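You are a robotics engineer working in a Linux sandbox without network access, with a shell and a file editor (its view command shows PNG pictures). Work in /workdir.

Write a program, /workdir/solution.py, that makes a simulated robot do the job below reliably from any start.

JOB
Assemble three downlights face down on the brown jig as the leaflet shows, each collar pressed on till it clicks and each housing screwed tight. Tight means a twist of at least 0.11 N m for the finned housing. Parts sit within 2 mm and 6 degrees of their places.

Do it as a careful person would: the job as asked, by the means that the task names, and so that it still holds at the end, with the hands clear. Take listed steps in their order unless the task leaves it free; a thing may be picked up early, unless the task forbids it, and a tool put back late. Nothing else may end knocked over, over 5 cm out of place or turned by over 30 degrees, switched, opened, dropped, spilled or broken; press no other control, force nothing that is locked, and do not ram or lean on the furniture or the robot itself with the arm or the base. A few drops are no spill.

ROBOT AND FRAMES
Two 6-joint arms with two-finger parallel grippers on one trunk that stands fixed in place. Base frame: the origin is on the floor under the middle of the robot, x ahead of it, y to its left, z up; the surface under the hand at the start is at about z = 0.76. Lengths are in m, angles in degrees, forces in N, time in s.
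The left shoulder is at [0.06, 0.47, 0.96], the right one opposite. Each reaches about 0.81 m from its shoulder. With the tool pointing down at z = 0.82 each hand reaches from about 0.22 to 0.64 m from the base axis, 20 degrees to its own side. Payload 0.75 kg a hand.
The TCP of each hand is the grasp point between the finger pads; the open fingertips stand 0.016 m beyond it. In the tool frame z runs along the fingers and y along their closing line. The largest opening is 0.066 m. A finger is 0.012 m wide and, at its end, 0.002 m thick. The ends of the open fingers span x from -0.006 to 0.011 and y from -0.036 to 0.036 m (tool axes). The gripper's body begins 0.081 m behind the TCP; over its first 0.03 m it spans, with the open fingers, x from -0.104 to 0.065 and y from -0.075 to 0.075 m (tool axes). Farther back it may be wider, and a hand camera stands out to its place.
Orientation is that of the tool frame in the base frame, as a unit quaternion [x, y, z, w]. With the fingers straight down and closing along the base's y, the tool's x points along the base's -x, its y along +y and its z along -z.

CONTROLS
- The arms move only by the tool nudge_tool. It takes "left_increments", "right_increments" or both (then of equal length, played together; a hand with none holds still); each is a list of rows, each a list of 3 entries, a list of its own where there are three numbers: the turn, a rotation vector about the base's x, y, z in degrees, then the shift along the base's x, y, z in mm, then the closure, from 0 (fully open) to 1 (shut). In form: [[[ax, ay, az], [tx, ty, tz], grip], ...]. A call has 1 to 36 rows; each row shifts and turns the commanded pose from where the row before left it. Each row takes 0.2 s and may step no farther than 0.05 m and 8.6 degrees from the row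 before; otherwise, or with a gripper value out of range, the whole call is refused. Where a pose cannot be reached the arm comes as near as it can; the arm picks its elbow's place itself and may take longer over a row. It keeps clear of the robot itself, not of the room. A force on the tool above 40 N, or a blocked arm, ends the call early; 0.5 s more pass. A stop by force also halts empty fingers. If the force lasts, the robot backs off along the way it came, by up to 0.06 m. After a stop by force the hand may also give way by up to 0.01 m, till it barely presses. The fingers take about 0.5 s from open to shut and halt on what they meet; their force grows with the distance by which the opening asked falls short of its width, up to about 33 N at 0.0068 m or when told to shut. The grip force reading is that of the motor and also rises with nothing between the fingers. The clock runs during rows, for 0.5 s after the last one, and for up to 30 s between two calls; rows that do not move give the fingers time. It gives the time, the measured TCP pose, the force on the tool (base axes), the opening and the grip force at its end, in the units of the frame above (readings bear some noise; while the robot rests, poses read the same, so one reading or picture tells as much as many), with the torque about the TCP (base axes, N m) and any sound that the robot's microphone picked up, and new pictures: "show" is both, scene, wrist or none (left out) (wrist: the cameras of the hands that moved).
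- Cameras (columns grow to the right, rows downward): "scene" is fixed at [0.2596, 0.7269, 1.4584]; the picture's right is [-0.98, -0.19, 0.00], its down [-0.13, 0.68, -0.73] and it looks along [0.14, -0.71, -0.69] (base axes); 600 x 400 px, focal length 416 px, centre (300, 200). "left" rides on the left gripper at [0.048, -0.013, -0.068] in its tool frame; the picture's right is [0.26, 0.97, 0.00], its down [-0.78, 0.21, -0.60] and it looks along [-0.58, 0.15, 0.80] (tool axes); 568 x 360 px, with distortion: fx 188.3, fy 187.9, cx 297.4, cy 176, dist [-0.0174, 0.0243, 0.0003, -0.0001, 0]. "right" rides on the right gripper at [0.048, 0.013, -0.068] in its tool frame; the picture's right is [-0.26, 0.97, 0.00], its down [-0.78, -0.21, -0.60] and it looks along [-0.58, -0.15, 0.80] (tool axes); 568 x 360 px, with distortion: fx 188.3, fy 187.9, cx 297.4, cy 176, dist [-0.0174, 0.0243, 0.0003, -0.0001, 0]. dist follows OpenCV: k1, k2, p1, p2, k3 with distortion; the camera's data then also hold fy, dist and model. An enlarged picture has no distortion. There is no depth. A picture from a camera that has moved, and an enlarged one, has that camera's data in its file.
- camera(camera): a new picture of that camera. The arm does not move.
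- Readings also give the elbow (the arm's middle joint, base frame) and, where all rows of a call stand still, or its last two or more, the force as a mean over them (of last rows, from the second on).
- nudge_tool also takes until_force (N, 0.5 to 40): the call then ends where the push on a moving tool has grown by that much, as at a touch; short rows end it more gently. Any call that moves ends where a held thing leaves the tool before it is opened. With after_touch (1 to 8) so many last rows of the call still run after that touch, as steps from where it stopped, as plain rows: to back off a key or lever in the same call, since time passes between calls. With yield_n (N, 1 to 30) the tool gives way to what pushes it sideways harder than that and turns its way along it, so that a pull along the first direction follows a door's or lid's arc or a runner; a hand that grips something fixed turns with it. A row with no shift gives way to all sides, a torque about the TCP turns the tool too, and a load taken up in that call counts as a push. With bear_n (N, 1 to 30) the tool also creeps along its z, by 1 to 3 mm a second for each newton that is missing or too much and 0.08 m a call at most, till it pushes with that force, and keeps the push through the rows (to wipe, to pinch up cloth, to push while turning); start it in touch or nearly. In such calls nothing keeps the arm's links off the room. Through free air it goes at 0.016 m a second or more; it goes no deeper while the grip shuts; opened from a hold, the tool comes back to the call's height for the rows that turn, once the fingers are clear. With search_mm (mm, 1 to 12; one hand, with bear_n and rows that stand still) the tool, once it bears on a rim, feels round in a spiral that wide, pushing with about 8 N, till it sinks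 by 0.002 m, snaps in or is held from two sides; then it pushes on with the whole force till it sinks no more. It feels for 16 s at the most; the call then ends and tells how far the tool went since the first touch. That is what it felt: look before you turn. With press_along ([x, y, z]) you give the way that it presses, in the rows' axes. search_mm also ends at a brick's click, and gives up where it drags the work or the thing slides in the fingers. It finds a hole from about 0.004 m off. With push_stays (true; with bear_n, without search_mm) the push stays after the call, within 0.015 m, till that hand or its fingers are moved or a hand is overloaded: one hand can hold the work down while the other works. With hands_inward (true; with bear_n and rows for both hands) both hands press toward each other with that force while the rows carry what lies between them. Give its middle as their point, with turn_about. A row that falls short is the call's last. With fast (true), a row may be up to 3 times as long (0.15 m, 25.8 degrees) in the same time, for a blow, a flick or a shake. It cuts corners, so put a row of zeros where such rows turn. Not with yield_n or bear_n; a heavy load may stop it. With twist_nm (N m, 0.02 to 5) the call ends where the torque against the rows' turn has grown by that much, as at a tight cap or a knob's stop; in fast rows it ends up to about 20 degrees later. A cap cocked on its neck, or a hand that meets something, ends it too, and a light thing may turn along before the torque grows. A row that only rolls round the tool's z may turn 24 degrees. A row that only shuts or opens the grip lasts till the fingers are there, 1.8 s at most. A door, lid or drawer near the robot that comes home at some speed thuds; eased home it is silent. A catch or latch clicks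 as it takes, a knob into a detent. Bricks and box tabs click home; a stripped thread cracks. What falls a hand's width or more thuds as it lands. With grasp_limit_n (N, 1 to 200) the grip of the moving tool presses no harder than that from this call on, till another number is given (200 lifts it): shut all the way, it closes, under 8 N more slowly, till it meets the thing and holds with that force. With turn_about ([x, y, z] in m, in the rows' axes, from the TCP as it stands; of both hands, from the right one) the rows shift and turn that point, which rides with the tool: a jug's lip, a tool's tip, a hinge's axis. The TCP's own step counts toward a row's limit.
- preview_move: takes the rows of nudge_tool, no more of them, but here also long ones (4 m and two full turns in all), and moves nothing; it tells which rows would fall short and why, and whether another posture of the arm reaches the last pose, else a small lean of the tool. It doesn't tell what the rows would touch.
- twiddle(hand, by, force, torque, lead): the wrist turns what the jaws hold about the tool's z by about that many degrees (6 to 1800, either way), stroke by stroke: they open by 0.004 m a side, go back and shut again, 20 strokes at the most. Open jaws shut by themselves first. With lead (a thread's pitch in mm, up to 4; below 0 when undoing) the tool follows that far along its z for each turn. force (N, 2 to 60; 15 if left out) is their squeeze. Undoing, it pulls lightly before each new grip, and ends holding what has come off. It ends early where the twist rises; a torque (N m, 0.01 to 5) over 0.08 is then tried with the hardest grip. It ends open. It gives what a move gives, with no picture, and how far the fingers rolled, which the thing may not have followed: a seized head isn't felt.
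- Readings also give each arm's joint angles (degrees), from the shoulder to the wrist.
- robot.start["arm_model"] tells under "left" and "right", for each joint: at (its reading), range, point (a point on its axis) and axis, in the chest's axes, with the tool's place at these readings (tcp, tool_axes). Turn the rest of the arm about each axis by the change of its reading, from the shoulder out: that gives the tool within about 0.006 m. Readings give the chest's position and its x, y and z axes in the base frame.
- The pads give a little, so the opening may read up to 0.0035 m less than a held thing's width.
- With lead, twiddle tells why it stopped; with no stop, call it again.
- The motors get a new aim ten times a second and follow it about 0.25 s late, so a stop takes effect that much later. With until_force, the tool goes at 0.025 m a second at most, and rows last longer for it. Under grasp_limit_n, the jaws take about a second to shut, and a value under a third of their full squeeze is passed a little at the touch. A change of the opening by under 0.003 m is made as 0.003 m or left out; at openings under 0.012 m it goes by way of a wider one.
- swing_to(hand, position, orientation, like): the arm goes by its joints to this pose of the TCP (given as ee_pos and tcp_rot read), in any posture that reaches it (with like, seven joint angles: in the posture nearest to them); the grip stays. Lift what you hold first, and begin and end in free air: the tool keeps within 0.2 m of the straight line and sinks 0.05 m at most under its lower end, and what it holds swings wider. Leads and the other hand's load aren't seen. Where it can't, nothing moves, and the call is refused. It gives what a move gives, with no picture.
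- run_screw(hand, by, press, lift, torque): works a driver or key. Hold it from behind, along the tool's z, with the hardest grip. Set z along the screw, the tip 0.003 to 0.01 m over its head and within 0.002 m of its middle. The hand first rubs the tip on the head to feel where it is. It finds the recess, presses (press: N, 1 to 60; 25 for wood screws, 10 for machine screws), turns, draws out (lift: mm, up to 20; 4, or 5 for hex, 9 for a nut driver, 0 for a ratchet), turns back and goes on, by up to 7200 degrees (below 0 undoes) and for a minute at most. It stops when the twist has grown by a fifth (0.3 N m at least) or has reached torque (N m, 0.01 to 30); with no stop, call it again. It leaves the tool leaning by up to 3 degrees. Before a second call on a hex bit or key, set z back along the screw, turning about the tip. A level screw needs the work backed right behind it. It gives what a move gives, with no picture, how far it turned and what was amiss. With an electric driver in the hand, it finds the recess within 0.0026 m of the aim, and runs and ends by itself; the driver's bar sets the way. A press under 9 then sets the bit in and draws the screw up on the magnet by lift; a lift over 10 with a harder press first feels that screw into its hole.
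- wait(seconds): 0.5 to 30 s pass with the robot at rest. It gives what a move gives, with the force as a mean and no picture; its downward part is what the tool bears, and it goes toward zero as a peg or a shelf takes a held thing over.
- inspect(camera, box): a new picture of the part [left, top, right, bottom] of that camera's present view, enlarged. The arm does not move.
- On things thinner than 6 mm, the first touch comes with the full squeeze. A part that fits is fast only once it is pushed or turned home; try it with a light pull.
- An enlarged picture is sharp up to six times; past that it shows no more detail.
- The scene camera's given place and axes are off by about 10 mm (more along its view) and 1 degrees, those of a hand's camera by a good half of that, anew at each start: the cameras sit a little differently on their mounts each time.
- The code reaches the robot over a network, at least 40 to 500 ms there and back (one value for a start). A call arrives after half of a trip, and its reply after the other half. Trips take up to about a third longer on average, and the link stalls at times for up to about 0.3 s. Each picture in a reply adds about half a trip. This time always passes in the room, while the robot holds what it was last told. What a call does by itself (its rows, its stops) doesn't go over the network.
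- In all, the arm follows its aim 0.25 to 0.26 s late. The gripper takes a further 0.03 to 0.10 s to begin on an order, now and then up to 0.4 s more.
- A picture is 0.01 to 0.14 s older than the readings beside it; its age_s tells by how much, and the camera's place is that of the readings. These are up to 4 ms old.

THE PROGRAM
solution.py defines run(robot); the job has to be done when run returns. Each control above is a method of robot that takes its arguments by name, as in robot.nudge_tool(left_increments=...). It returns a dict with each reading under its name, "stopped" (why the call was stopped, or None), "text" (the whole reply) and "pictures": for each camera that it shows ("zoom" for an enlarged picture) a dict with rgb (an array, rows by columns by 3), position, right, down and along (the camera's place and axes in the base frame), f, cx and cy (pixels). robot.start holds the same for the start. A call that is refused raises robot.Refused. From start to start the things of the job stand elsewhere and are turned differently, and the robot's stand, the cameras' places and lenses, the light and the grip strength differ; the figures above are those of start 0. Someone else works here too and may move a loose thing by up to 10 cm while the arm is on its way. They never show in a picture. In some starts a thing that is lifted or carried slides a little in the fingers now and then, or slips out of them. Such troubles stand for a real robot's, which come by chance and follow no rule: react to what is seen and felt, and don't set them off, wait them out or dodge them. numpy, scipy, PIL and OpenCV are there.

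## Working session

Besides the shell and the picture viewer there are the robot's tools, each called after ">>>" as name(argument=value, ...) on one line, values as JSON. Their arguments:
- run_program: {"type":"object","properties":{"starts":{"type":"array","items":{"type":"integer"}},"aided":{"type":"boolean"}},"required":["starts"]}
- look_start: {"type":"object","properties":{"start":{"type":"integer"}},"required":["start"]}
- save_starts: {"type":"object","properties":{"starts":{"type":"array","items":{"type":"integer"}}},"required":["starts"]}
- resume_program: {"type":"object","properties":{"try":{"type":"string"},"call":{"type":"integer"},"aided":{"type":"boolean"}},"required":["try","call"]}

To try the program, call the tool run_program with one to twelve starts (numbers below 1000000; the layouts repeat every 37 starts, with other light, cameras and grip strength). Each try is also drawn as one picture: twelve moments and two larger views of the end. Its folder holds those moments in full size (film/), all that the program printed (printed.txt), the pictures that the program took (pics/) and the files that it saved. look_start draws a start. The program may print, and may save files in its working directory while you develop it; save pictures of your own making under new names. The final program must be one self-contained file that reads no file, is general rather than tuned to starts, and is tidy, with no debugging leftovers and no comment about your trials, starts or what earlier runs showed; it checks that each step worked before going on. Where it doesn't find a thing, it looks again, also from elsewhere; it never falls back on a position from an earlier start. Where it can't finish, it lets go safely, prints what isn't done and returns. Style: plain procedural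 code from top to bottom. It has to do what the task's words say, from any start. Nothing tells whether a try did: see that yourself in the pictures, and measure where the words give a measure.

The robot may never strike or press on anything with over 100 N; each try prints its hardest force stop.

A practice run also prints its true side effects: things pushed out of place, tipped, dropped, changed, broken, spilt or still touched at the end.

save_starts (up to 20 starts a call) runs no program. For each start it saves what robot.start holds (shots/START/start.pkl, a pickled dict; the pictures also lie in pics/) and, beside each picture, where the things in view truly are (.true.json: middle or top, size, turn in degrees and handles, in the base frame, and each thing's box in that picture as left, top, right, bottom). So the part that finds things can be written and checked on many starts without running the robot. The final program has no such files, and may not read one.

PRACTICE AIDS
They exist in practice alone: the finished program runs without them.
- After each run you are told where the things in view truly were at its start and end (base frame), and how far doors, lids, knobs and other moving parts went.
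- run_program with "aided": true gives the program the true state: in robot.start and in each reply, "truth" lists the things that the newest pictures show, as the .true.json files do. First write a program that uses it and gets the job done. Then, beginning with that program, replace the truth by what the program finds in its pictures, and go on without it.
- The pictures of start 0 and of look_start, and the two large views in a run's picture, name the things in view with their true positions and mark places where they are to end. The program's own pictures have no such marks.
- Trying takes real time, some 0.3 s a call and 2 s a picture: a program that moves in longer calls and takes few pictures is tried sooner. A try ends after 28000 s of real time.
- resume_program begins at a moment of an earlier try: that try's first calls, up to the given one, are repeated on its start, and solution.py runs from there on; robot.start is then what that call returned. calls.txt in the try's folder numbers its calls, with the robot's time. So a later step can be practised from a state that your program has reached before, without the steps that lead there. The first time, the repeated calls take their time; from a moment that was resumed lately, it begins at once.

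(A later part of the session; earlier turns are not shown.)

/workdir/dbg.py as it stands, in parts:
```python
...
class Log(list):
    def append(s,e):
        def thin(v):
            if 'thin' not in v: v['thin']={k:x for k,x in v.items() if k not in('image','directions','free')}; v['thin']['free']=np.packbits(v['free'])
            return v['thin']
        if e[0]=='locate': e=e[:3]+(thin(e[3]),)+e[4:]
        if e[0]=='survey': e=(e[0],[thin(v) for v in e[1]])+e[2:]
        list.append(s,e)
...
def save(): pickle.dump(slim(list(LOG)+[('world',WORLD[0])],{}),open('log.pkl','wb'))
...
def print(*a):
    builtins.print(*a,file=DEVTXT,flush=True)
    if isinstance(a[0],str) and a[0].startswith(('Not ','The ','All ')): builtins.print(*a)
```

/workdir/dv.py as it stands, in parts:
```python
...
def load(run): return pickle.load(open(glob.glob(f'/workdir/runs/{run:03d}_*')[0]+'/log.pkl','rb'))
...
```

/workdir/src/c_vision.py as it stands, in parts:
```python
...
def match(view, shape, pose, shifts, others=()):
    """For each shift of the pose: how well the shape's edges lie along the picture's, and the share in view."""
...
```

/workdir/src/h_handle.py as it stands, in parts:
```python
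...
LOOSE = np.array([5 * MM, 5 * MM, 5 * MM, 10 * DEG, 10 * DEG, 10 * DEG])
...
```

>>> run_program(starts=[1083,1084,1085,1086,1087,1088])

```text
start 1083: the program ran to its end; ended at 1457 s after 704 calls; force stops 0; side effects: none; picture: runs/078_start1083/film.png
truly, at the start (base frame, m): trim ring middle [0.333, 0.337, 0.766], turned 169.0 degrees; small bowl middle [0.35, 0.528, 0.773], turned 28.0 degrees; spot lens middle [0.317, -0.029, 0.765], turned 161.0 degrees; led module middle [0.316, -0.082, 0.765], turned -71.0 degrees; trim ring middle [0.331, 0.217, 0.766], turned -145.0 degrees; small bowl middle [0.337, 0.448, 0.773], turned -8.0 degrees; spot lens middle [0.259, 0.101, 0.765], turned 125.0 degrees; led module middle [0.503, -0.118, 0.765], turned -6.0 degrees; trim ring middle [0.53, 0.308, 0.766], turned -71.0 degrees; small bowl middle [0.435, 0.425, 0.773], turned 152.0 degrees; spot lens middle [0.313, 0.068, 0.765], turned 137.0 degrees; led module middle [0.617, -0.004, 0.765], turned 145.0 degrees; small collar middle [0.537, -0.313, 0.771], turned -78.0 degrees; finned housing middle [0.404, -0.359, 0.791], turned 105.0 degrees; small collar middle [0.38, -0.078, 0.771], turned -149.0 degrees; finned housing middle [0.357, -0.255, 0.791], turned -123.0 degrees
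truly, at the end (base frame, m): trim ring middle [0.47, 0.075, 0.778], turned 91.0 degrees; small bowl middle [0.47, 0.19, 0.788], turned -15.0 degrees; spot lens middle [0.47, 0.075, 0.804], turned -167.0 degrees; led module middle [0.47, -0.039, 0.817], turned -81.0 degrees; trim ring middle [0.47, -0.04, 0.778], turned -90.0 degrees; small bowl middle [0.47, -0.04, 0.788], turned -89.0 degrees; spot lens middle [0.47, 0.19, 0.804], turned 152.0 degrees; led module middle [0.47, 0.075, 0.817], turned -13.0 degrees; trim ring middle [0.47, 0.19, 0.778], turned -89.0 degrees; small bowl middle [0.47, 0.075, 0.788], turned 125.0 degrees; spot lens middle [0.47, -0.039, 0.804], turned 131.0 degrees; small collar middle [0.47, -0.04, 0.805], turned -47.0 degrees; finned housing middle [0.47, 0.19, 0.806], turned -5.0 degrees; small collar middle [0.47, 0.19, 0.805], turned -80.0 degrees; finned housing middle [0.47, -0.04, 0.806], turned 67.0 degrees; small collar middle [0.47, 0.075, 0.805], turned 11.0 degrees
All three downlights are assembled.

start 1084: the program ran to its end; ended at 1694 s after 762 calls; force stops 0; side effects: none; picture: runs/078_start1084/film.png
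truly, at the start (base frame, m): trim ring middle [0.298, 0.406, 0.766], turned 113.0 degrees; small bowl middle [0.243, 0.208, 0.773], turned -6.0 degrees; spot lens middle [0.3, 0.069, 0.765], turned 176.0 degrees; led module middle [0.3, -0.16, 0.765], turned 94.0 degrees; trim ring middle [0.408, 0.343, 0.766], turned 2.0 degrees; small bowl middle [0.428, 0.421, 0.773], turned 11.0 degrees; spot lens middle [0.287, 0.131, 0.765], turned 24.0 degrees; led module middle [0.308, 0.29, 0.765], turned 127.0 degrees; trim ring middle [0.52, 0.317, 0.766], turned -13.0 degrees; small bowl middle [0.53, 0.456, 0.773], turned 153.0 degrees; led module middle [0.389, -0.334, 0.765], turned -102.0 degrees; small collar middle [0.256, -0.371, 0.771], turned 133.0 degrees; finned housing middle [0.29, -0.286, 0.791], turned 130.0 degrees; small collar middle [0.632, -0.03, 0.771], turned -20.0 degrees; finned housing middle [0.392, -0.25, 0.791], turned 139.0 degrees; small collar middle [0.572, -0.156, 0.771], turned 82.0 degrees
truly, at the end (base frame, m): trim ring middle [0.469, -0.04, 0.778], turned 90.0 degrees; small bowl middle [0.47, -0.041, 0.788], turned -17.0 degrees; led module middle [0.471, -0.041, 0.817], turned 100.0 degrees; trim ring middle [0.47, 0.191, 0.778], turned -89.0 degrees; small bowl middle [0.47, 0.19, 0.788], turned -19.0 degrees; led module middle [0.47, 0.19, 0.817], turned 130.0 degrees; trim ring middle [0.47, 0.075, 0.778], turned -89.0 degrees; small bowl middle [0.47, 0.075, 0.788], turned 112.0 degrees; led module middle [0.47, 0.074, 0.817], turned -13.0 degrees; finned housing middle [0.47, 0.191, 0.806], turned 1.0 degrees; finned housing middle [0.47, 0.075, 0.806], turned -49.0 degrees; finned housing middle [0.469, -0.04,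 0.806], turned 132.0 degrees; wide downlight housing middle [0.659, 0.672, 0.777], turned -90.0 degrees
The housing has slipped out of the fingers.
The toppled housing is being set upright.
The toppled housing is being set upright.
All three downlights are assembled.

start 1085: the program ran to its end; ended at 1606 s after 705 calls; force stops 0; side effects: none; picture: runs/078_start1085/film.png
truly, at the start (base frame, m): trim ring middle [0.355, 0.07, 0.766], turned 78.0 degrees; small bowl middle [0.352, 0.375, 0.773], turned -92.0 degrees; led module middle [0.342, -0.235, 0.765], turned 27.0 degrees; trim ring middle [0.414, 0.285, 0.766], turned -94.0 degrees; small bowl middle [0.463, 0.405, 0.773], turned -141.0 degrees; spot lens middle [0.325, -0.031, 0.765], turned 81.0 degrees; led module middle [0.569, -0.23, 0.765], turned 108.0 degrees; trim ring middle [0.532, 0.287, 0.766], turned -97.0 degrees; small bowl middle [0.262, 0.126, 0.773], turned 37.0 degrees; led module middle [0.326, -0.461, 0.765], turned -3.0 degrees; small collar middle [0.285, -0.301, 0.771], turned 161.0 degrees; finned housing middle [0.541, -0.331, 0.791], turned 3.0 degrees; small collar middle [0.406, -0.364, 0.771], turned 33.0 degrees; finned housing middle [0.575, -0.1, 0.791], turned -60.0 degrees; small collar middle [0.549, 0.005, 0.771], turned 162.0 degrees; finned housing middle [0.665, -0.149, 0.791], turned 172.0 degrees
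truly, at the end (base frame, m): trim ring middle [0.47, 0.09, 0.778], turned 90.0 degrees; small bowl middle [0.47, -0.025, 0.788], turned 175.0 degrees; led module middle [0.47, -0.139, 0.817], turned 24.0 degrees; trim ring middle [0.47, -0.139, 0.778], turned -90.0 degrees; small bowl middle [0.47, 0.09, 0.788], turned -173.0 degrees; led module middle [0.47, -0.026, 0.817], turned 126.0 degrees; trim ring middle [0.47, -0.026, 0.778], turned -90.0 degrees; small bowl middle [0.47, -0.14, 0.788], turned 5.0 degrees; small collar middle [0.47, 0.09, 0.805], turned -161.0 degrees; finned housing middle [0.47, -0.026, 0.806], turned -147.0 degrees; small collar middle [0.47, -0.025, 0.805], turned 52.0 degrees; finned housing middle [0.47, 0.09, 0.806], turned 160.0 degrees; finned housing middle [0.47, -0.139, 0.806], turned -28.0 degrees; wide downlight housing middle [0.659, 0.572, 0.777], turned -90.0 degrees
The led is missing and is looked for.
All three downlights are assembled.

start 1086: the program ran to its end; ended at 1354 s after 708 calls; force stops 0; side effects: none; picture: runs/078_start1086/film.png
truly, at the start (base frame, m): trim ring middle [0.351, 0.164, 0.766], turned -65.0 degrees; small bowl middle [0.313, 0.05, 0.773], turned 167.0 degrees; spot lens middle [0.455, 0.149, 0.765], turned 122.0 degrees; led module middle [0.623, -0.198, 0.765], turned -159.0 degrees; trim ring middle [0.445, 0.308, 0.766], turned 14.0 degrees; small bowl middle [0.421, 0.412, 0.773], turned -32.0 degrees; led module middle [0.38, -0.144, 0.765], turned -15.0 degrees; trim ring middle [0.569, 0.311, 0.766], turned -178.0 degrees; small bowl middle [0.661, 0.346, 0.773], turned 8.0 degrees; led module middle [0.49, -0.326, 0.765], turned -13.0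 degrees; small collar middle [0.288, -0.493, 0.771], turned -177.0 degrees; finned housing middle [0.319, -0.36, 0.791], turned 142.0 degrees; small collar middle [0.391, -0.266, 0.771], turned 27.0 degrees; finned housing middle [0.743, -0.366, 0.791], turned 101.0 degrees; small collar middle [0.57, -0.301, 0.771], turned -149.0 degrees; finned housing middle [0.436, -0.448, 0.791], turned 1.0 degrees
truly, at the end (base frame, m): trim ring middle [0.52, -0.189, 0.778], turned -89.0 degrees; small bowl middle [0.52, -0.19, 0.788], turned 135.0 degrees; led module middle [0.52, 0.04, 0.817], turned -111.0 degrees; trim ring middle [0.52, -0.075, 0.778], turned -89.0 degrees; small bowl middle [0.52, -0.075, 0.788], turned -103.0 degrees; led module middle [0.52, -0.074, 0.817], turned 5.0 degrees; trim ring middle [0.519, 0.04, 0.778], turned 90.0 degrees; small bowl middle [0.52, 0.04, 0.788], turned -24.0 degrees; finned housing middle [0.519, 0.04, 0.806], turned 25.0 degrees; finned housing middle [0.52, -0.189, 0.806], turned -70.0 degrees; small collar middle [0.52, -0.075, 0.805], turned -130.0 degrees; finned housing middle [0.52, -0.075, 0.806], turned -107.0 degrees; wide downlight housing middle [0.709, 0.522, 0.777], turned -90.0 degrees
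The housing has slipped out of the fingers.
All three downlights are assembled.

start 1087: the program ran to its end; ended at 1482 s after 717 calls; force stops 0; side effects: none; picture: runs/078_start1087/film.png
truly, at the start (base frame, m): trim ring middle [0.298, 0.217, 0.766], turned 32.0 degrees; small bowl middle [0.274, 0.045, 0.773], turned -67.0 degrees; spot lens middle [0.382, 0.31, 0.765], turned 126.0 degrees; led module middle [0.566, -0.288, 0.765], turned 162.0 degrees; trim ring middle [0.438, 0.209, 0.766], turned -2.0 degrees; small bowl middle [0.506, 0.491, 0.773], turned 131.0 degrees; spot lens middle [0.28, -0.2, 0.765], turned -15.0 degrees; led module middle [0.552, -0.022, 0.765], turned 47.0 degrees; trim ring middle [0.323, 0.43, 0.766], turned 147.0 degrees; small bowl middle [0.495, 0.394, 0.773], turned 10.0 degrees; spot lens middle [0.343, -0.05, 0.765], turned -101.0 degrees; led module middle [0.428, -0.303, 0.765], turned 88.0 degrees; small collar middle [0.364, -0.303, 0.771], turned -105.0 degrees; finned housing middle [0.331, -0.381, 0.791], turned 119.0 degrees; small collar middle [0.5, -0.264, 0.771], turned 58.0 degrees; finned housing middle [0.476, -0.367, 0.791], turned 170.0 degrees
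truly, at the end (base frame, m): trim ring middle [0.47, -0.026, 0.778], turned -89.0 degrees; small bowl middle [0.47, -0.14, 0.788], turned -100.0 degrees; trim ring middle [0.47, -0.139, 0.778], turned -90.0 degrees; spot lens middle [0.47, -0.14, 0.804], turned -28.0 degrees; trim ring middle [0.47, 0.091, 0.778], turned 91.0 degrees; small bowl middle [0.47, 0.09, 0.788], turned -18.0 degrees; led module middle [0.471, -0.025, 0.817], turned 95.0 degrees; small collar middle [0.47, -0.14, 0.805], turned -99.0 degrees; finned housing middle [0.47, 0.091, 0.806], turned 2.0 degrees; small collar middle [0.47, -0.025, 0.805], turned 75.0 degrees; finned housing middle [0.47, -0.026, 0.806], turned 18.0 degrees; small collar middle [0.47, 0.09, 0.805], turned 134.0 degrees; finned housing middle [0.47, -0.139, 0.806], turned 156.0 degrees; wide downlight housing middle [0.659, 0.572, 0.777], turned -90.0 degrees
The ring is missing and is looked for.
The housing has slipped out of the fingers.
All three downlights are assembled.

start 1088: the program ran to its end; ended at 1275 s after 661 calls; force stops 0; side effects: none; picture: runs/078_start1088/film.png
truly, at the start (base frame, m): trim ring middle [0.289, 0.279, 0.766], turned 74.0 degrees; small bowl middle [0.296, 0.081, 0.773], turned 134.0 degrees; led module middle [0.552, -0.006, 0.765], turned 39.0 degrees; trim ring middle [0.412, 0.255, 0.766], turned -102.0 degrees; small bowl middle [0.425, 0.366, 0.773], turned -161.0 degrees; spot lens middle [0.382, 0.054, 0.765], turned -64.0 degrees; led module middle [0.367, -0.06, 0.765], turned 172.0 degrees; trim ring middle [0.562, 0.266, 0.766], turned -89.0 degrees; small bowl middle [0.573, 0.383, 0.773], turned -26.0 degrees; spot lens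 middle [0.327, -0.159, 0.765], turned -34.0 degrees; led module middle [0.43, -0.274, 0.765], turned -158.0 degrees; small collar middle [0.549, -0.166, 0.771], turned -20.0 degrees; finned housing middle [0.289, -0.4, 0.791], turned 50.0 degrees; small collar middle [0.595, -0.317, 0.771], turned 66.0 degrees; finned housing middle [0.388, -0.356, 0.791], turned -172.0 degrees; small collar middle [0.499, -0.25, 0.771], turned -84.0 degrees
truly, at the end (base frame, m): trim ring middle [0.47, -0.14, 0.778], turned 90.0 degrees; small bowl middle [0.47, 0.09, 0.788], turned 155.0 degrees; trim ring middle [0.469, 0.09, 0.778], turned -90.0 degrees; small bowl middle [0.47, -0.025, 0.788], turned -152.0 degrees; led module middle [0.47, -0.14, 0.817], turned 158.0 degrees; trim ring middle [0.47, -0.025, 0.778], turned -89.0 degrees; small bowl middle [0.47, -0.14, 0.788], turned -110.0 degrees; spot lens middle [0.47, -0.14, 0.804], turned -48.0 degrees; led module middle [0.47, -0.025, 0.817], turned -131.0 degrees; finned housing middle [0.469, 0.09, 0.806], turned -50.0 degrees; finned housing middle [0.47, -0.025, 0.806], turned 50.0 degrees; small collar middle [0.47, -0.025, 0.805], turned -55.0 degrees; finned housing middle [0.47, -0.14, 0.806], turned 108.0 degrees; wide downlight housing middle [0.659, 0.572, 0.777], turned -90.0 degrees
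All three downlights are assembled.
```

View /workdir/runs/078_start1083/film.png

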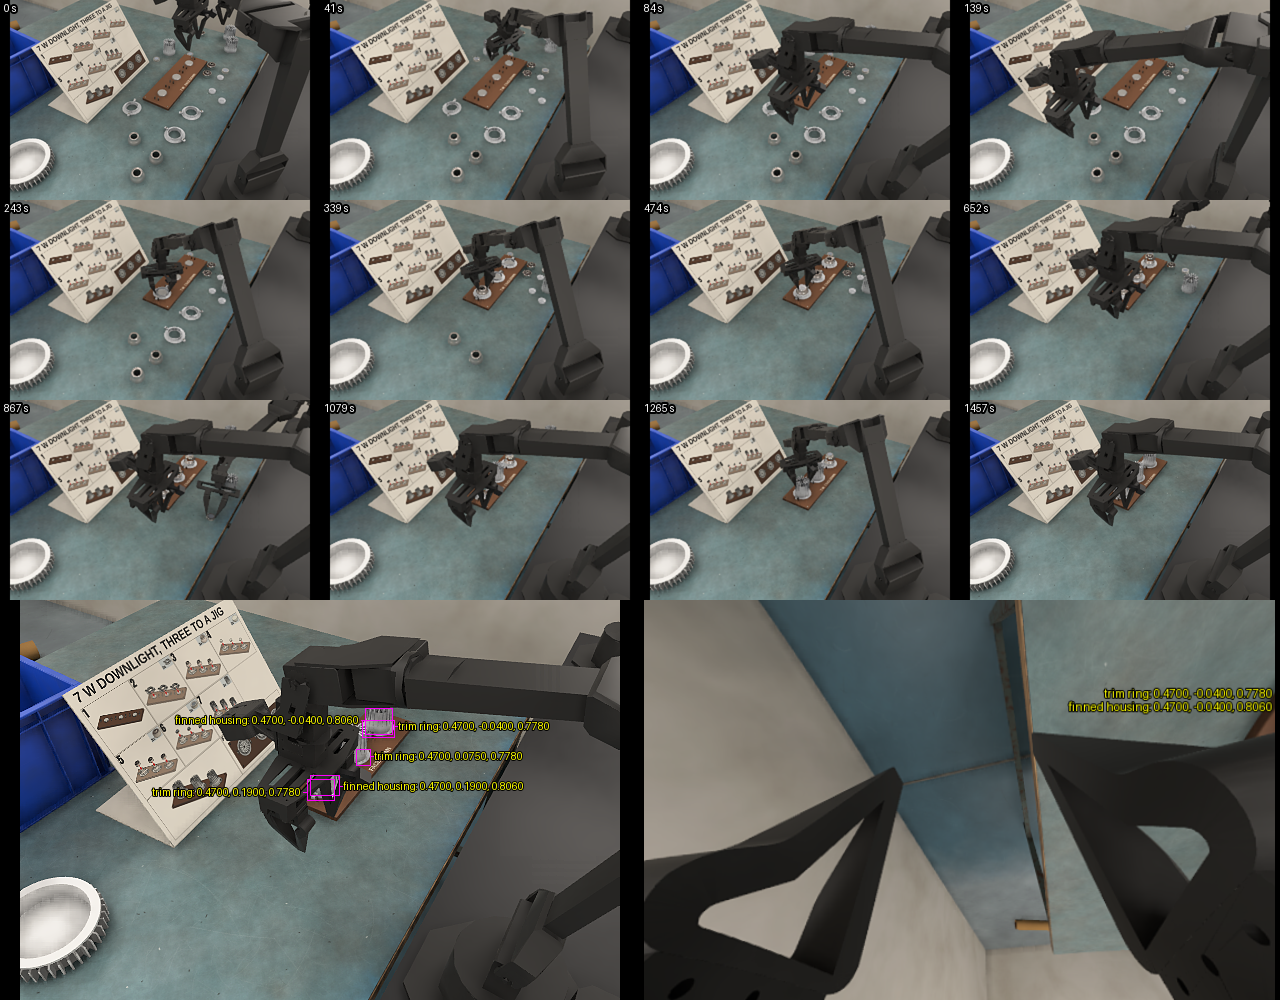

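```bash
cd /workdir; grep -l "slipped" runs/*/printed.txt | while read f; do echo "$f $(grep -c 'test lets' $f) $(grep 'slipped' $f | awk '{print $2}' | tr '\n' ' ')"; done | awk '$2==0'; ls runs/078_start1083; tail -3 runs/078_start1083/calls.txt | cut -c1-300
```

```text
runs/046_start30/printed.txt 0 housing 
runs/047_start31/printed.txt 0 housing 
runs/049_start1006/printed.txt 0 housing 
runs/057_start1021/printed.txt 0 lens 
runs/073_start1043/printed.txt 0 housing 
runs/075_start1079/printed.txt 0 housing 
runs/075_start1082/printed.txt 0 housing 
runs/078_start1084/printed.txt 0 housing 
runs/078_start1086/printed.txt 0 housing 
runs/078_start1087/printed.txt 0 housing 
calls.txt
film
film.png
pics
printed.txt
solution.py
702 1450.4 s nudge_tool
703 1450.7 s inspect
704 1456.8 s nudge_tool
```

```bash
cd /workdir && cat z4.py; ls runs/078_start1083/pics | tail -12; ls runs/078_start1083/pics | wc -l; ls runs/078_start1083/film
```

```text
import json,glob,sys,numpy as np
from PIL import Image,ImageDraw
run,a,b=sys.argv[1],int(sys.argv[2]),int(sys.argv[3]); step=int(sys.argv[4]) if len(sys.argv)>4 else 1
fs=[f for f in sorted(glob.glob(f'runs/{run}/pics/*_zoom.png')) if a<=int(f.split('/')[-1].split('_')[0])<=b][::step]
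W,H=236,150
im=Image.new('RGB',(W*5,H*((len(fs)+4)//5)))
for i,f in enumerate(fs):
    j=json.load(open(f[:-3]+'json'))
    p=Image.open(f).resize((W,H)); d=ImageDraw.Draw(p); d.text((2,2),f.split('/')[-1][:3]+' '+str(np.round(j['position'],2)),fill='yellow'); im.paste(p,(i%5*W,i//5*H))
im.save('v/m.png'); print(len(fs))
699_zoom.json
699_zoom.png
701_zoom.json
701_zoom.png
703_zoom.json
703_zoom.png
707_zoom.json
707_zoom.png
709_zoom.json
709_zoom.png
761_zoom.json
761_zoom.png
370
00_0s.png
01_41s.png
02_84s.png
03_139s.png
04_243s.png
05_339s.png
06_474s.png
07_652s.png
08_867s.png
09_1079s.png
10_1265s.png
11_1457s.png
```

```bash
cd /workdir && python3 - <<'EOF'
import glob,json,numpy as np
from PIL import Image,ImageDraw
fs=sorted(glob.glob('runs/078_start1083/pics/*_zoom.png'))[-24:]
W,H=284,180
im=Image.new('RGB',(W*4,H*6))
for i,f in enumerate(fs):
    j=json.load(open(f[:-3]+'json'))
    p=Image.open(f).resize((W,H)); d=ImageDraw.Draw(p); d.text((2,2),f.split('/')[-1][:3]+' '+str(np.round(j['position'],2)),fill='yellow'); im.paste(p,(i%4*W,i//4*H))
im.save('v/m.png')
EOF
```

```text
(no output)
```

View /workdir/v/m.png

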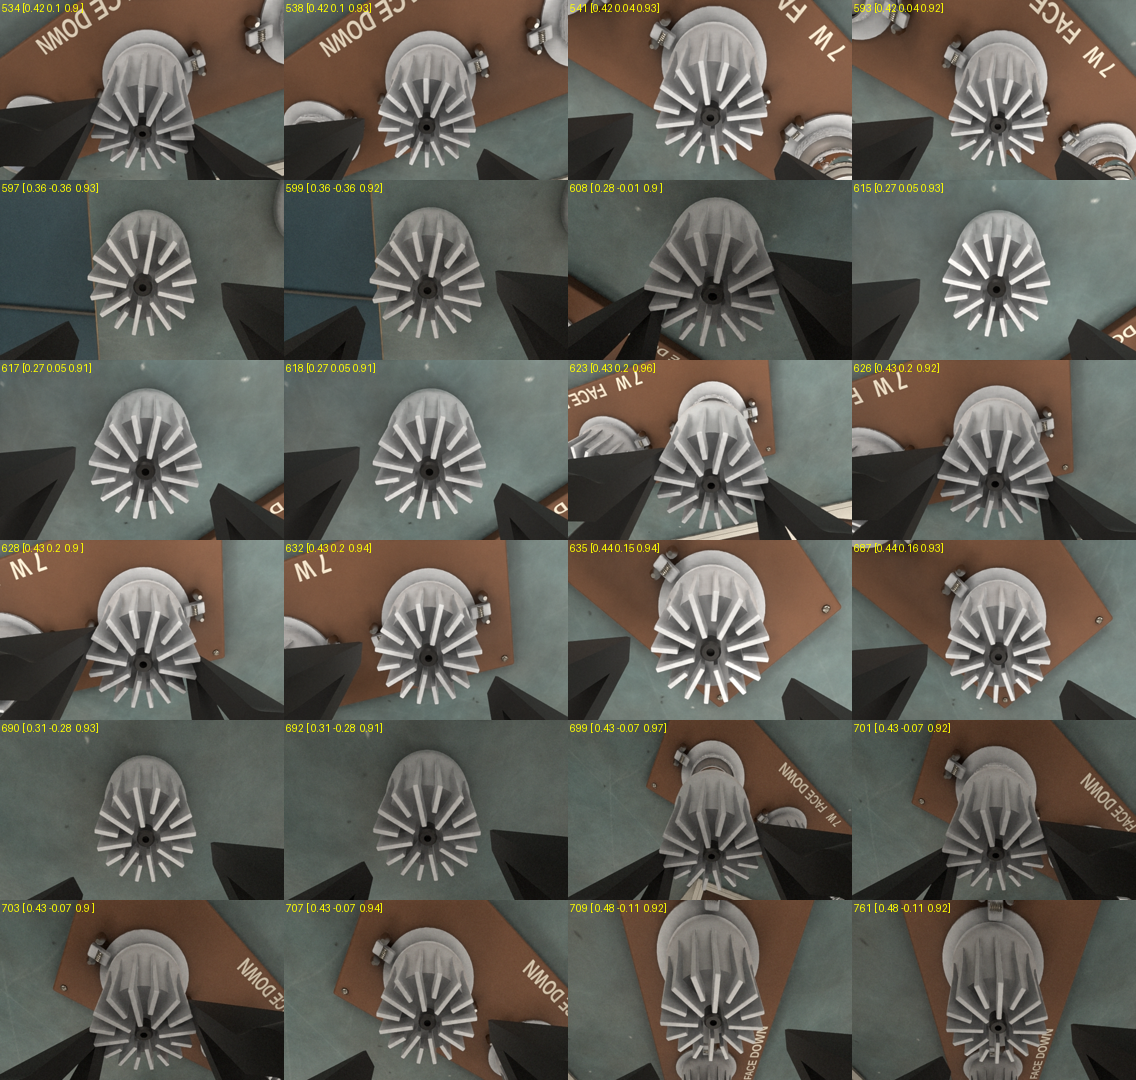

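```bash
cd /workdir && python3 - <<'EOF'
import glob,json,numpy as np
from PIL import Image,ImageDraw
for run in ['078_start1084','078_start1086','078_start1087']:
    fs=sorted(glob.glob(f'runs/{run}/pics/*_zoom.png'))
    print(run,len(fs),fs[-1])
EOF
grep -n "slip\|lost at" -B6 -A2 runs/046_start30/dev.txt | cut -c1-220; grep -n "slip\|lost at" -B6 -A2 runs/047_start31/dev.txt | cut -c1-220; cat runs/078_start1086/pics/$(ls runs/078_start1086/pics | tail -2 | head -1)
```

```text
078_start1084 199 runs/078_start1084/pics/823_zoom.png
078_start1086 185 runs/078_start1086/pics/766_zoom.png
078_start1087 191 runs/078_start1087/pics/775_zoom.png
290-   after [ 0.49 -1.22  0.5 ] off 0.6 rin(470,-10,12-25,t0,y-90) bow(470,-10,15-41,t0) col(470,-10,34-57,t0) mod(471,-11,52-61,t0)
291-housing [ 0.42 -0.42  0.76] right 0.0 [10. 40.  0.] None t=741.2 call=445 cpu=85
292-     fetch  housing 0.98 [ 0.46  0.61  0.04  0.07 -0.24  1.59]
293-     fetch  housing 0.97 [ 0.05 -0.11 -0.22 -0.01 -0.02  0.  ]
294-   width 0.0528 [ 0.   -0.12 -0.01 -0.09  0.08  0.12]
295-   STOPPED stopped in row 6 (right hand): the held thing left the tool; the commanded pose is now the measured one
296:The housing has slipped out of the fingers.
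297:   lost at 0.0426 [ 0.42 -0.41  0.89] t=758.2 call=454 cpu=86
298-The housing is missing and is looked for.
299-found housing 0.83 [ 0.42 -0.42  0.76]
{"position": [0.5147, -0.2357, 0.9348], "right": [-0.9899, 0.1405, 0.0169], "down": [0.1227, 0.7932, 0.5965], "along": [0.0704, 0.5926, -0.8025], "f": 437.9, "cx": 284.7, "cy": 331.6, "age_s": 0.08}grep: runs/046_start30/dev.txt: No such file or directory
```

```bash
cd /workdir && sed -n 1,98p src/b_shapes.py; sed -n 120,142p src/b_shapes.py; grep -n "def finger_corners" -A12 src/*.py
```

```text
# ---------------------------------------------------------------- what the things look like

CELL = 0.2 * MM


def circle(radius, height, x=0.0, y=0.0, count=72):
    """Points and tangents of a level circle; sizes in mm."""
    angle = np.arange(count) * 2 * np.pi / count
    c, s = np.cos(angle), np.sin(angle)
    return np.c_[radius * c + x, radius * s + y, np.full(count, height)] * MM, np.c_[-s, c, np.zeros(count)]


def line(start, end, count):
    """Points and tangents of a straight edge, clear of its ends; sizes in mm."""
    start, end = np.array(start) * MM, np.array(end) * MM
    points = start + (end - start) * ((np.arange(count) + 1) / (count + 1))[:, None]
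    return points, np.tile(unit(end - start), (count, 1))


def turned(edge, angle):
    return tuple(part @ about_z(angle).T for part in edge)


def make_shape(edges, profile=None):
    """A thing's visible edges and, for a round thing, the solid that its (r, z) profile sweeps."""
    shape = {'points': np.vstack([edge[0] for edge in edges]), 'tangents': np.vstack([edge[1] for edge in edges])}
    if profile:
        solid = np.zeros((350, 250), np.uint8)
        cv2.fillPoly(solid, [np.round(np.array(profile) * MM / CELL).astype(np.int32)], 1)
        shape['solid'] = cv2.erode(solid, np.ones((3, 3)))
        shape['radius'], shape['top'] = np.max(profile, axis=0) * MM
    return shape


def finger_shape(width):
    """The edges that outline both fingers, in the tool frame."""
    edges = []
    for side in (-1, 1):
        def at(x, y, z):
            return x, side * (width / MM / 2 + y), z
        edges += [line(at(8.1, 1.76, 16), at(14.3, 14.75, -14), 20), line(at(7.5, 0, 16), at(-1.5, 0, 16), 8),
                  line(at(-1.8, 0, 16), at(-12.05, 2.75, -14), 20)]
    return make_shape(edges)


def finger_corners(width, side):
    """Corners of a block that holds one finger, in the tool frame."""
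    corners = np.array([(8.2, 0, 16), (8.2, 1.8, 16), (-1.8, 0, 16), (-1.8, 1.8, 16),
                        (21, 5, -44), (21, 28, -44), (-22.5, 5, -44), (-22.5, 28, -44)]) * MM
    return (corners + [0, width / 2, 0]) * [1, side, 1]


JIG_NEAR, JIG_FAR, JIG_END, JIG_TOP, PITCH = -62.25, 52.35, 175.1, 12.0, 115.2
LOWER_EDGE, UPPER_EDGE, BOSS = 0.6, 10.9, (17.1, 17.9)


def jig_shape(eye, outline=False):
    """The jig's edges, or only its outline, as an eye at this place in the jig's frame sees them."""
    corners = [(JIG_NEAR, -JIG_END), (JIG_NEAR, JIG_END), (JIG_FAR, JIG_END), (JIG_FAR, -JIG_END)]
    beyond = [JIG_NEAR - eye[0] / MM, eye[1] / MM - JIG_END, eye[0] / MM - JIG_FAR, -JIG_END - eye[1] / MM]
    edges = [] if outline else [circle(*BOSS, y=k * PITCH, count=36) for k in (-1, 0, 1)]
    for k, count in enumerate((70, 24, 70, 24)):
        heights = [UPPER_EDGE] if beyond[k] < 25 else [LOWER_EDGE] if outline else [LOWER_EDGE, UPPER_EDGE]
        edges += [line((*corners[k], height), (*corners[(k + 1) % 4], height), count) for height in heights]
    return make_shape(edges)


PINS = [(x, y) for x in (-7.75, 7.75) for y in (-40.6, 40.6)]
PIN_TOP = 24.9

LEAFLET_HALF, LEAFLET_SLOPE, LEAFLET_TOP = 210, 56.5 * DEG, 265
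LEAFLET_SHAPE = make_shape([line((0, -LEAFLET_HALF, 1.3), (0, LEAFLET_HALF, 1.3), 40)] + [
    line((0, y, 1.3), (150 * np.cos(LEAFLET_SLOPE), y, 1.3 + 150 * np.sin(LEAFLET_SLOPE)), 30)
    for y in (-LEAFLET_HALF, LEAFLET_HALF)])

EAR = ([line((x, -4, z), (x, 4, z), 3) for x, z in ((30.9, 8.7), (35.1, 10.3), (39, 10.3), (43.9, 8.7))]
       + [line((31, y, 8.7), (44, y, 8.7), 6) for y in (-4, 4)])
EARS = EAR + [turned(edge, np.pi) for edge in EAR]
FIN = [line((13, -1.15, 62.3), (26.3, -1.15, 62.3), 4), line((13, 1.15, 62.3), (26.3, 1.15, 62.3), 4),
       line((26.85, -1.5, 62.3), (26.85, 1.5, 62.3), 2)]
FINS = [turned(edge, k * np.pi / 8) for k in range(16) for edge in FIN]
SHAPES = {
    'jig': make_shape([circle(*BOSS)] + [circle(1.2, PIN_TOP, x, y, 12) for x, y in PINS]
                      + [circle(3, JIG_TOP, x, y, 12) for x, y in PINS], [(0, 12), (18, 12), BOSS, (0, BOSS[1])]),
    'ring': make_shape([circle(35.1, 3), circle(24.35, 13.1), circle(23.35, 12.9), circle(19.9, 3)] + EARS,
                       [(20, 0), (35.1, 0), (35.1, 3), (24.35, 3), (24.35, 13), (23.35, 13), (23.35, 3), (20, 3)]),
    'bowl': make_shape([circle(10.95, 23.4), circle(15.4, 26), circle(22.15, 1)],
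                       [(0, 0), (22.1, 0), (21, 10), (15.4, 20), (15.4, 26), (14.2, 26), (14.2, 23.4), (0, 23.4)]),
    'lens': make_shape([circle(13.57, 8), circle(12.02, 8.15), circle(13.56, 0.66)],
                       [(0, 0), (13.55, 0), (13.55, 8), (0, 8)]),
    'collar': make_shape([circle(4.9, 22.85, count=36), circle(16, 17.9), circle(17.85, 17.9), circle(19, 0.35)],
                         [(0, 0), (19, 0), (17.85, 17.8), (8, 17.8), (6.1, 22.7), (0, 22.7)]),
    'led': make_shape([circle(10, 9.2), circle(15.03, 8.6), circle(15.1, 0.2)], [(0, 0), (15, 0), (15, 8.7), (0, 9)]),
    'housing': make_shape([circle(28.55, 1.9)] + FINS, [(0, 0), (28.5, 0), (26.3, 62), (0, 62)])}

# The leaflet's steps in their order. In mm: the width that the fingers read, the height of their tips on the
# part, how high over the table the part comes to rest at a station, and how far above that it is still free.
# Then the share of its edges that a picture bears out in plain view, and how much an upright hand counts in seating it.


def upright(kind):
    return kind.split()[-1]


def add_fallen(kind, tilt, height, rims):
    """Enters a fallen part as a kind of its own, with its top toward x and its point of grip over the origin."""
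    part, body = PARTS[upright(kind)], SHAPES[upright(kind)]
    grip = about_y(tilt * DEG) @ [0, 0, part['hold']]
    lie = frame(np.array([-grip[0], 0, height]) * MM, about_y(tilt * DEG))
    edges = make_shape([circle(*rim) for rim in rims])
    points = apply(lie, edges['points'])
    SHAPES[kind] = {'points': points, 'tangents': edges['tangents'] @ lie[:3, :3].T, 'top': points[:, 2].max(),
                    'radius': np.linalg.norm(points[:, :2], axis=1).max(), 'lie': lie, 'rims': rims,
                    'body': {} if kind == 'upturned lens' else body}
    PARTS[kind] = {**part, 'hold': height + grip[2], 'plain': part['plain'] - 0.1}


for fall, figures in FALLS.items():
    add_fallen(fall, *figures)


src/b_shapes.py:46:def finger_corners(width, side):
src/b_shapes.py-47-    """Corners of a block that holds one finger, in the tool frame."""
src/b_shapes.py-48-    corners = np.array([(8.2, 0, 16), (8.2, 1.8, 16), (-1.8, 0, 16), (-1.8, 1.8, 16),
src/b_shapes.py-49-                        (21, 5, -44), (21, 28, -44), (-22.5, 5, -44), (-22.5, 28, -44)]) * MM
src/b_shapes.py-50-    return (corners + [0, width / 2, 0]) * [1, side, 1]
src/b_shapes.py-51-
src/b_shapes.py-52-
src/b_shapes.py-53-JIG_NEAR, JIG_FAR, JIG_END, JIG_TOP, PITCH = -62.25, 52.35, 175.1, 12.0, 115.2
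src/b_shapes.py-54-LOWER_EDGE, UPPER_EDGE, BOSS = 0.6, 10.9, (17.1, 17.9)
src/b_shapes.py-55-
src/b_shapes.py-56-
src/b_shapes.py-57-def jig_shape(eye, outline=False):
src/b_shapes.py-58-    """The jig's edges, or only its outline, as an eye at this place in the jig's frame sees them."""
```

```bash
cd /workdir && python3 - <<'EOF'
import glob,re,numpy as np
D={}
for f in sorted(glob.glob('runs/0[3-7]*/dev.txt')):
    L=open(f).read().split('\n'); first=False
    for l in L:
        if l.strip().startswith('width'): first=True
        m=re.match(r'\s+held\s+(LOOSE )?(\w+) ([\d.]+) \[(.*)\]',l)
        if m and first and not m.group(1):
            first=False
            D.setdefault(m.group(2),[]).append((np.array(m.group(4).split(),float),float(m.group(3)),f))
for k,v in D.items():
    if len(v)<20: continue
    a=np.array([x[0] for x in v]); 
    print(k,len(v),'dz pct',np.percentile(a[:,2],[1,5,50,95,99]).round(2),'tilt',np.percentile(np.linalg.norm(a[:,3:5],axis=1),[50,95,99]).round(1), 'n dz<-2.5:',(a[:,2]<-2.5).sum(),'poor',sum(x[1]<0.6 for x in v))
EOF
```

```text
housing 349 dz pct [-1.87 -0.6  -0.07  0.33  0.44] tilt [0.2 0.6 1. ] n dz<-2.5: 3 poor 1
ring 411 dz pct [-1.32 -0.38  0.06  0.49  0.63] tilt [0.2 0.6 1. ] n dz<-2.5: 2 poor 7
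bowl 393 dz pct [-2.48 -0.22  0.3   0.98  1.24] tilt [0.2 0.8 2. ] n dz<-2.5: 4 poor 0
lens 322 dz pct [-0.53 -0.36  0.18  1.11  1.51] tilt [0.2 2.3 3.3] n dz<-2.5: 0 poor 5
collar 332 dz pct [-0.52 -0.26  0.25  1.12  1.35] tilt [0.4 1.3 1.7] n dz<-2.5: 1 poor 1
led 305 dz pct [-2.26 -0.39  0.23  0.79  1.21] tilt [0.2 0.8 2.5] n dz<-2.5: 1 poor 1
```

>>> run_program(starts=[1089,1090,1091,1092,1093,1094])

```text
start 1089: the program ran to its end; ended at 1254 s after 662 calls; force stops 0; side effects: none; picture: runs/079_start1089/film.png
truly, at the start (base frame, m): trim ring middle [0.287, 0.285, 0.766], turned -2.0 degrees; small bowl middle [0.277, 0.446, 0.773], turned -34.0 degrees; led module middle [0.356, 0.0, 0.765], turned -42.0 degrees; trim ring middle [0.408, 0.257, 0.766], turned -103.0 degrees; small bowl middle [0.417, 0.363, 0.773], turned -85.0 degrees; led module middle [0.311, -0.447, 0.765], turned 128.0 degrees; trim ring middle [0.545, 0.23, 0.766], turned 89.0 degrees; small bowl middle [0.429, 0.435, 0.773], turned 77.0 degrees; spot lens middle [0.266, 0.152, 0.765], turned -67.0 degrees; led module middle [0.402, -0.354, 0.765], turned 43.0 degrees; small collar middle [0.302, -0.32, 0.771], turned 126.0 degrees; finned housing middle [0.291, -0.208, 0.791], turned -145.0 degrees; small collar middle [0.367, -0.289, 0.771], turned -174.0 degrees; finned housing middle [0.585, -0.266, 0.791], turned -126.0 degrees; small collar middle [0.506, -0.259, 0.771], turned -4.0 degrees; finned housing middle [0.702, -0.298, 0.791], turned 41.0 degrees
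truly, at the end (base frame, m): trim ring middle [0.47, -0.141, 0.778], turned -89.0 degrees; small bowl middle [0.47, -0.025, 0.788], turned -4.0 degrees; led module middle [0.471, 0.089, 0.817], turned -23.0 degrees; trim ring middle [0.471, 0.09, 0.778], turned -90.0 degrees; small bowl middle [0.47, 0.09, 0.788], turned -106.0 degrees; trim ring middle [0.47, -0.025, 0.778], turned 90.0 degrees; small bowl middle [0.47, -0.14, 0.788], turned 3.0 degrees; led module middle [0.471, -0.14, 0.817], turned 60.0 degrees; small collar middle [0.47, 0.09, 0.805], turned -175.0 degrees; finned housing middle [0.471, 0.09, 0.806], turned 65.0 degrees; small collar middle [0.47, -0.14, 0.805], turned -168.0 degrees; finned housing middle [0.47, -0.025, 0.806], turned 84.0 degrees; small collar middle [0.47, -0.025, 0.805], turned 26.0 degrees; finned housing middle [0.47, -0.141, 0.806], turned -148.0 degrees; wide downlight housing middle [0.659, 0.572, 0.777], turned -90.0 degrees
All three downlights are assembled.

start 1090: the program ran to its end; ended at 1372 s after 702 calls; force stops 0; side effects: none; picture: runs/079_start1090/film.png
truly, at the start (base frame, m): trim ring middle [0.293, 0.285, 0.766], turned -90.0 degrees; small bowl middle [0.296, 0.471, 0.773], turned -84.0 degrees; spot lens middle [0.301, 0.014, 0.765], turned -56.0 degrees; led module middle [0.573, -0.215, 0.765], turned -122.0 degrees; trim ring middle [0.414, 0.263, 0.766], turned -74.0 degrees; small bowl middle [0.295, 0.381, 0.773], turned 43.0 degrees; led module middle [0.239, 0.092, 0.765], turned 72.0 degrees; trim ring middle [0.537, 0.246, 0.766], turned -85.0 degrees; small bowl middle [0.442, 0.418, 0.773], turned 30.0 degrees; spot lens middle [0.336, 0.166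, 0.765], turned 141.0 degrees; led module middle [0.374, -0.212, 0.765], turned 158.0 degrees; small collar middle [0.252, -0.174, 0.771], turned 17.0 degrees; finned housing middle [0.302, -0.387, 0.791], turned 96.0 degrees; small collar middle [0.477, -0.354, 0.771], turned 43.0 degrees; finned housing middle [0.394, -0.309, 0.791], turned -80.0 degrees; small collar middle [0.522, -0.271, 0.771], turned 173.0 degrees
truly, at the end (base frame, m): trim ring middle [0.47, -0.025, 0.778], turned -90.0 degrees; small bowl middle [0.47, -0.025, 0.788], turned 154.0 degrees; led module middle [0.47, -0.025, 0.817], turned -105.0 degrees; trim ring middle [0.471, 0.09, 0.778], turned -90.0 degrees; small bowl middle [0.47, -0.14, 0.788], turned -10.0 degrees; trim ring middle [0.47, -0.141, 0.778], turned -90.0 degrees; small bowl middle [0.47, 0.09, 0.788], turned -2.0 degrees; spot lens middle [0.47, 0.09, 0.804], turned 150.0 degrees; finned housing middle [0.471, 0.09, 0.806], turned -23.0 degrees; finned housing middle [0.47, -0.141, 0.806], turned 110.0 degrees; small collar middle [0.47, -0.14, 0.805], turned -169.0 degrees; finned housing middle [0.47, -0.025, 0.806], turned -149.0 degrees; wide downlight housing middle [0.659, 0.572, 0.777], turned -90.0 degrees
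The ring is missing and is looked for.
All three downlights are assembled.

start 1091: the program ran to its end; ended at 1442 s after 715 calls; force stops 0; side effects: none; picture: runs/079_start1091/film.png
truly, at the start (base frame, m): trim ring middle [0.419, 0.065, 0.766], turned 120.0 degrees; small bowl middle [0.31, 0.242, 0.773], turned 137.0 degrees; led module middle [0.33, -0.083, 0.765], turned -137.0 degrees; trim ring middle [0.421, 0.235, 0.766], turned 124.0 degrees; small bowl middle [0.656, 0.318, 0.773], turned 18.0 degrees; spot lens middle [0.315, 0.032, 0.765], turned -95.0 degrees; led module middle [0.429, -0.152, 0.765], turned 12.0 degrees; trim ring middle [0.559, 0.197, 0.766], turned -110.0 degrees; small bowl middle [0.426, 0.38, 0.773], turned 113.0 degrees; led module middle [0.579, -0.475, 0.765], turned -53.0 degrees; small collar middle [0.325, -0.281, 0.771], turned 81.0 degrees; finned housing middle [0.326, -0.179, 0.791], turned -119.0 degrees; small collar middle [0.515, -0.338, 0.771], turned 141.0 degrees; finned housing middle [0.63, -0.301, 0.791], turned 84.0 degrees; small collar middle [0.64, -0.199, 0.771], turned 167.0 degrees; finned housing middle [0.713, -0.367, 0.791], turned 169.0 degrees
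truly, at the end (base frame, m): trim ring middle [0.52, 0.039, 0.778], turned 90.0 degrees; small bowl middle [0.52, -0.075, 0.788], turned 109.0 degrees; led module middle [0.521, 0.04, 0.817], turned -116.0 degrees; trim ring middle [0.52, -0.19, 0.778], turned 91.0 degrees; small bowl middle [0.52, 0.04, 0.788], turned -2.0 degrees; spot lens middle [0.52, -0.19, 0.804], turned -125.0 degrees; led module middle [0.521, -0.076, 0.817], turned 31.0 degrees; trim ring middle [0.52, -0.076, 0.778], turned -90.0 degrees; small bowl middle [0.52, -0.19, 0.788], turned 42.0 degrees; finned housing middle [0.52, 0.039, 0.806], turned 92.0 degrees; small collar middle [0.52, -0.075, 0.805], turned 169.0 degrees; finned housing middle [0.52, -0.076, 0.806], turned -66.0 degrees; finned housing middle [0.52, -0.19, 0.806], turned -20.0 degrees; wide downlight housing middle [0.709, 0.522, 0.777], turned -90.0 degrees
All three downlights are assembled.

start 1092: the program ran to its end; ended at 1352 s after 652 calls; force stops 0; side effects: none; picture: runs/079_start1092/film.png
truly, at the start (base frame, m): trim ring middle [0.278, 0.247, 0.766], turned -99.0 degrees; small bowl middle [0.475, 0.512, 0.773], turned 135.0 degrees; spot lens middle [0.34, -0.066, 0.765], turned 50.0 degrees; led module middle [0.27, -0.211, 0.765], turned 96.0 degrees; trim ring middle [0.397, 0.347, 0.766], turned -91.0 degrees; small bowl middle [0.484, 0.402, 0.773], turned -50.0 degrees; spot lens middle [0.341, 0.161, 0.765], turned -123.0 degrees; led module middle [0.56, 0.059, 0.765], turned -111.0 degrees; trim ring middle [0.525, 0.258, 0.766], turned -132.0 degrees; small bowl middle [0.292, 0.387, 0.773], turned -31.0 degrees; spot lens middle [0.332, -0.002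, 0.765], turned 47.0 degrees; led module middle [0.572, -0.115, 0.765], turned -178.0 degrees; small collar middle [0.265, -0.054, 0.771], turned -102.0 degrees; finned housing middle [0.484, -0.362, 0.791], turned -12.0 degrees; small collar middle [0.352, -0.298, 0.771], turned -161.0 degrees; finned housing middle [0.56, -0.246, 0.791], turned -86.0 degrees
truly, at the end (base frame, m): trim ring middle [0.47, 0.14, 0.778], turned -89.0 degrees; small bowl middle [0.47, 0.025, 0.788], turned 77.0 degrees; trim ring middle [0.47, 0.025, 0.778], turned -89.0 degrees; small bowl middle [0.47, 0.14, 0.788], turned -80.0 degrees; spot lens middle [0.47, 0.025, 0.804], turned -122.0 degrees; led module middle [0.471, 0.14, 0.817], turned -110.0 degrees; trim ring middle [0.47, -0.09, 0.778], turned 90.0 degrees; small bowl middle [0.47, -0.09, 0.788], turned -114.0 degrees; led module middle [0.471, 0.025, 0.817], turned -167.0 degrees; finned housing middle [0.47, 0.14, 0.806], turned -122.0 degrees; finned housing middle [0.47, 0.025, 0.806], turned 125.0 degrees; finned housing middle [0.47, -0.09, 0.806], turned 49.0 degrees; wide downlight housing middle [0.659, 0.622, 0.777], turned -90.0 degrees
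All three downlights are assembled.

start 1093: the program ran to its end; ended at 1417 s after 751 calls; force stops 0; side effects: none; picture: runs/079_start1093/film.png
truly, at the start (base frame, m): trim ring middle [0.424, 0.3, 0.766], turned -109.0 degrees; small bowl middle [0.512, 0.399, 0.773], turned 74.0 degrees; spot lens middle [0.32, 0.377, 0.765], turned 16.0 degrees; led module middle [0.609, -0.109, 0.765], turned 130.0 degrees; trim ring middle [0.537, 0.252, 0.766], turned -84.0 degrees; small bowl middle [0.41, 0.404, 0.773], turned -10.0 degrees; led module middle [0.601, 0.049, 0.765], turned -150.0 degrees; trim ring middle [0.407, 0.06, 0.766], turned 178.0 degrees; small bowl middle [0.605, 0.15, 0.773], turned 151.0 degrees; spot lens middle [0.297, -0.142, 0.765], turned 87.0 degrees; led module middle [0.541, -0.331, 0.765], turned -119.0 degrees; small collar middle [0.395, -0.06, 0.771], turned 166.0 degrees; finned housing middle [0.329, -0.416, 0.791], turned 3.0 degrees; small collar middle [0.597, -0.263, 0.771], turned -3.0 degrees; finned housing middle [0.467, -0.401, 0.791], turned 16.0 degrees; small collar middle [0.405, -0.145, 0.771], turned -133.0 degrees
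truly, at the end (base frame, m): trim ring middle [0.519, -0.025, 0.778], turned -90.0 degrees; small bowl middle [0.52, 0.09, 0.788], turned 40.0 degrees; trim ring middle [0.52, 0.09, 0.778], turned -91.0 degrees; small bowl middle [0.52, -0.14, 0.788], turned -80.0 degrees; led module middle [0.52, -0.14, 0.817], turned 129.0 degrees; trim ring middle [0.52, -0.14, 0.778], turned 91.0 degrees; small bowl middle [0.52, -0.025, 0.788], turned 124.0 degrees; spot lens middle [0.52, -0.14, 0.804], turned 77.0 degrees; led module middle [0.52, 0.089, 0.817], turned -62.0 degrees; small collar middle [0.52, -0.14, 0.805], turned 156.0 degrees; finned housing middle [0.52, -0.14, 0.806], turned -147.0 degrees; finned housing middle [0.52, 0.09, 0.806], turned -96.0 degrees; small collar middle [0.52, 0.09, 0.805], turned -96.0 degrees; finned housing middle [0.519, -0.025, 0.806], turned -38.0 degrees
All three downlights are assembled.

start 1094: the program ran to its end; ended at 1419 s after 730 calls; force stops 0; side effects: none; picture: runs/079_start1094/film.png
truly, at the start (base frame, m): trim ring middle [0.573, 0.176, 0.766], turned -17.0 degrees; small bowl middle [0.386, 0.413, 0.773], turned 32.0 degrees; led module middle [0.298, -0.458, 0.765], turned 27.0 degrees; trim ring middle [0.377, 0.147, 0.766], turned -96.0 degrees; small bowl middle [0.638, 0.356, 0.773], turned -24.0 degrees; spot lens middle [0.288, 0.154, 0.765], turned 37.0 degrees; led module middle [0.34, -0.048, 0.765], turned 0.0 degrees; trim ring middle [0.511, 0.305, 0.766], turned -172.0 degrees; small bowl middle [0.467, 0.389, 0.773], turned 10.0 degrees; spot lens middle [0.38, -0.104, 0.765], turned 122.0 degrees; led module middle [0.425, -0.275, 0.765], turned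 50.0 degrees; small collar middle [0.297, -0.335, 0.771], turned -111.0 degrees; finned housing middle [0.35, -0.227, 0.791], turned 24.0 degrees; small collar middle [0.448, -0.339, 0.771], turned 24.0 degrees; finned housing middle [0.426, -0.425, 0.791], turned -145.0 degrees; small collar middle [0.528, -0.319, 0.771], turned 10.0 degrees
truly, at the end (base frame, m): trim ring middle [0.52, -0.074, 0.778], turned -89.0 degrees; small bowl middle [0.52, -0.075, 0.788], turned -26.0 degrees; trim ring middle [0.52, 0.04, 0.778], turned -90.0 degrees; small bowl middle [0.52, 0.04, 0.788], turned -55.0 degrees; led module middle [0.52, -0.074, 0.817], turned -10.0 degrees; trim ring middle [0.52, -0.19, 0.778], turned 91.0 degrees; spot lens middle [0.519, -0.19, 0.804], turned 102.0 degrees; led module middle [0.519, -0.19, 0.817], turned 49.0 degrees; small collar middle [0.52, 0.04, 0.805], turned 8.0 degrees; finned housing middle [0.52, 0.04, 0.806], turned -117.0 degrees; small collar middle [0.52, -0.19, 0.805], turned 32.0 degrees; finned housing middle [0.52, -0.19, 0.806], turned 56.0 degrees; small collar middle [0.52, -0.075, 0.805], turned 30.0 degrees; finned housing middle [0.52, -0.074, 0.806], turned -19.0 degrees; wide downlight housing middle [0.709, 0.522, 0.777], turned -90.0 degrees
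The ring is missing and is looked for.
All three downlights are assembled.
```

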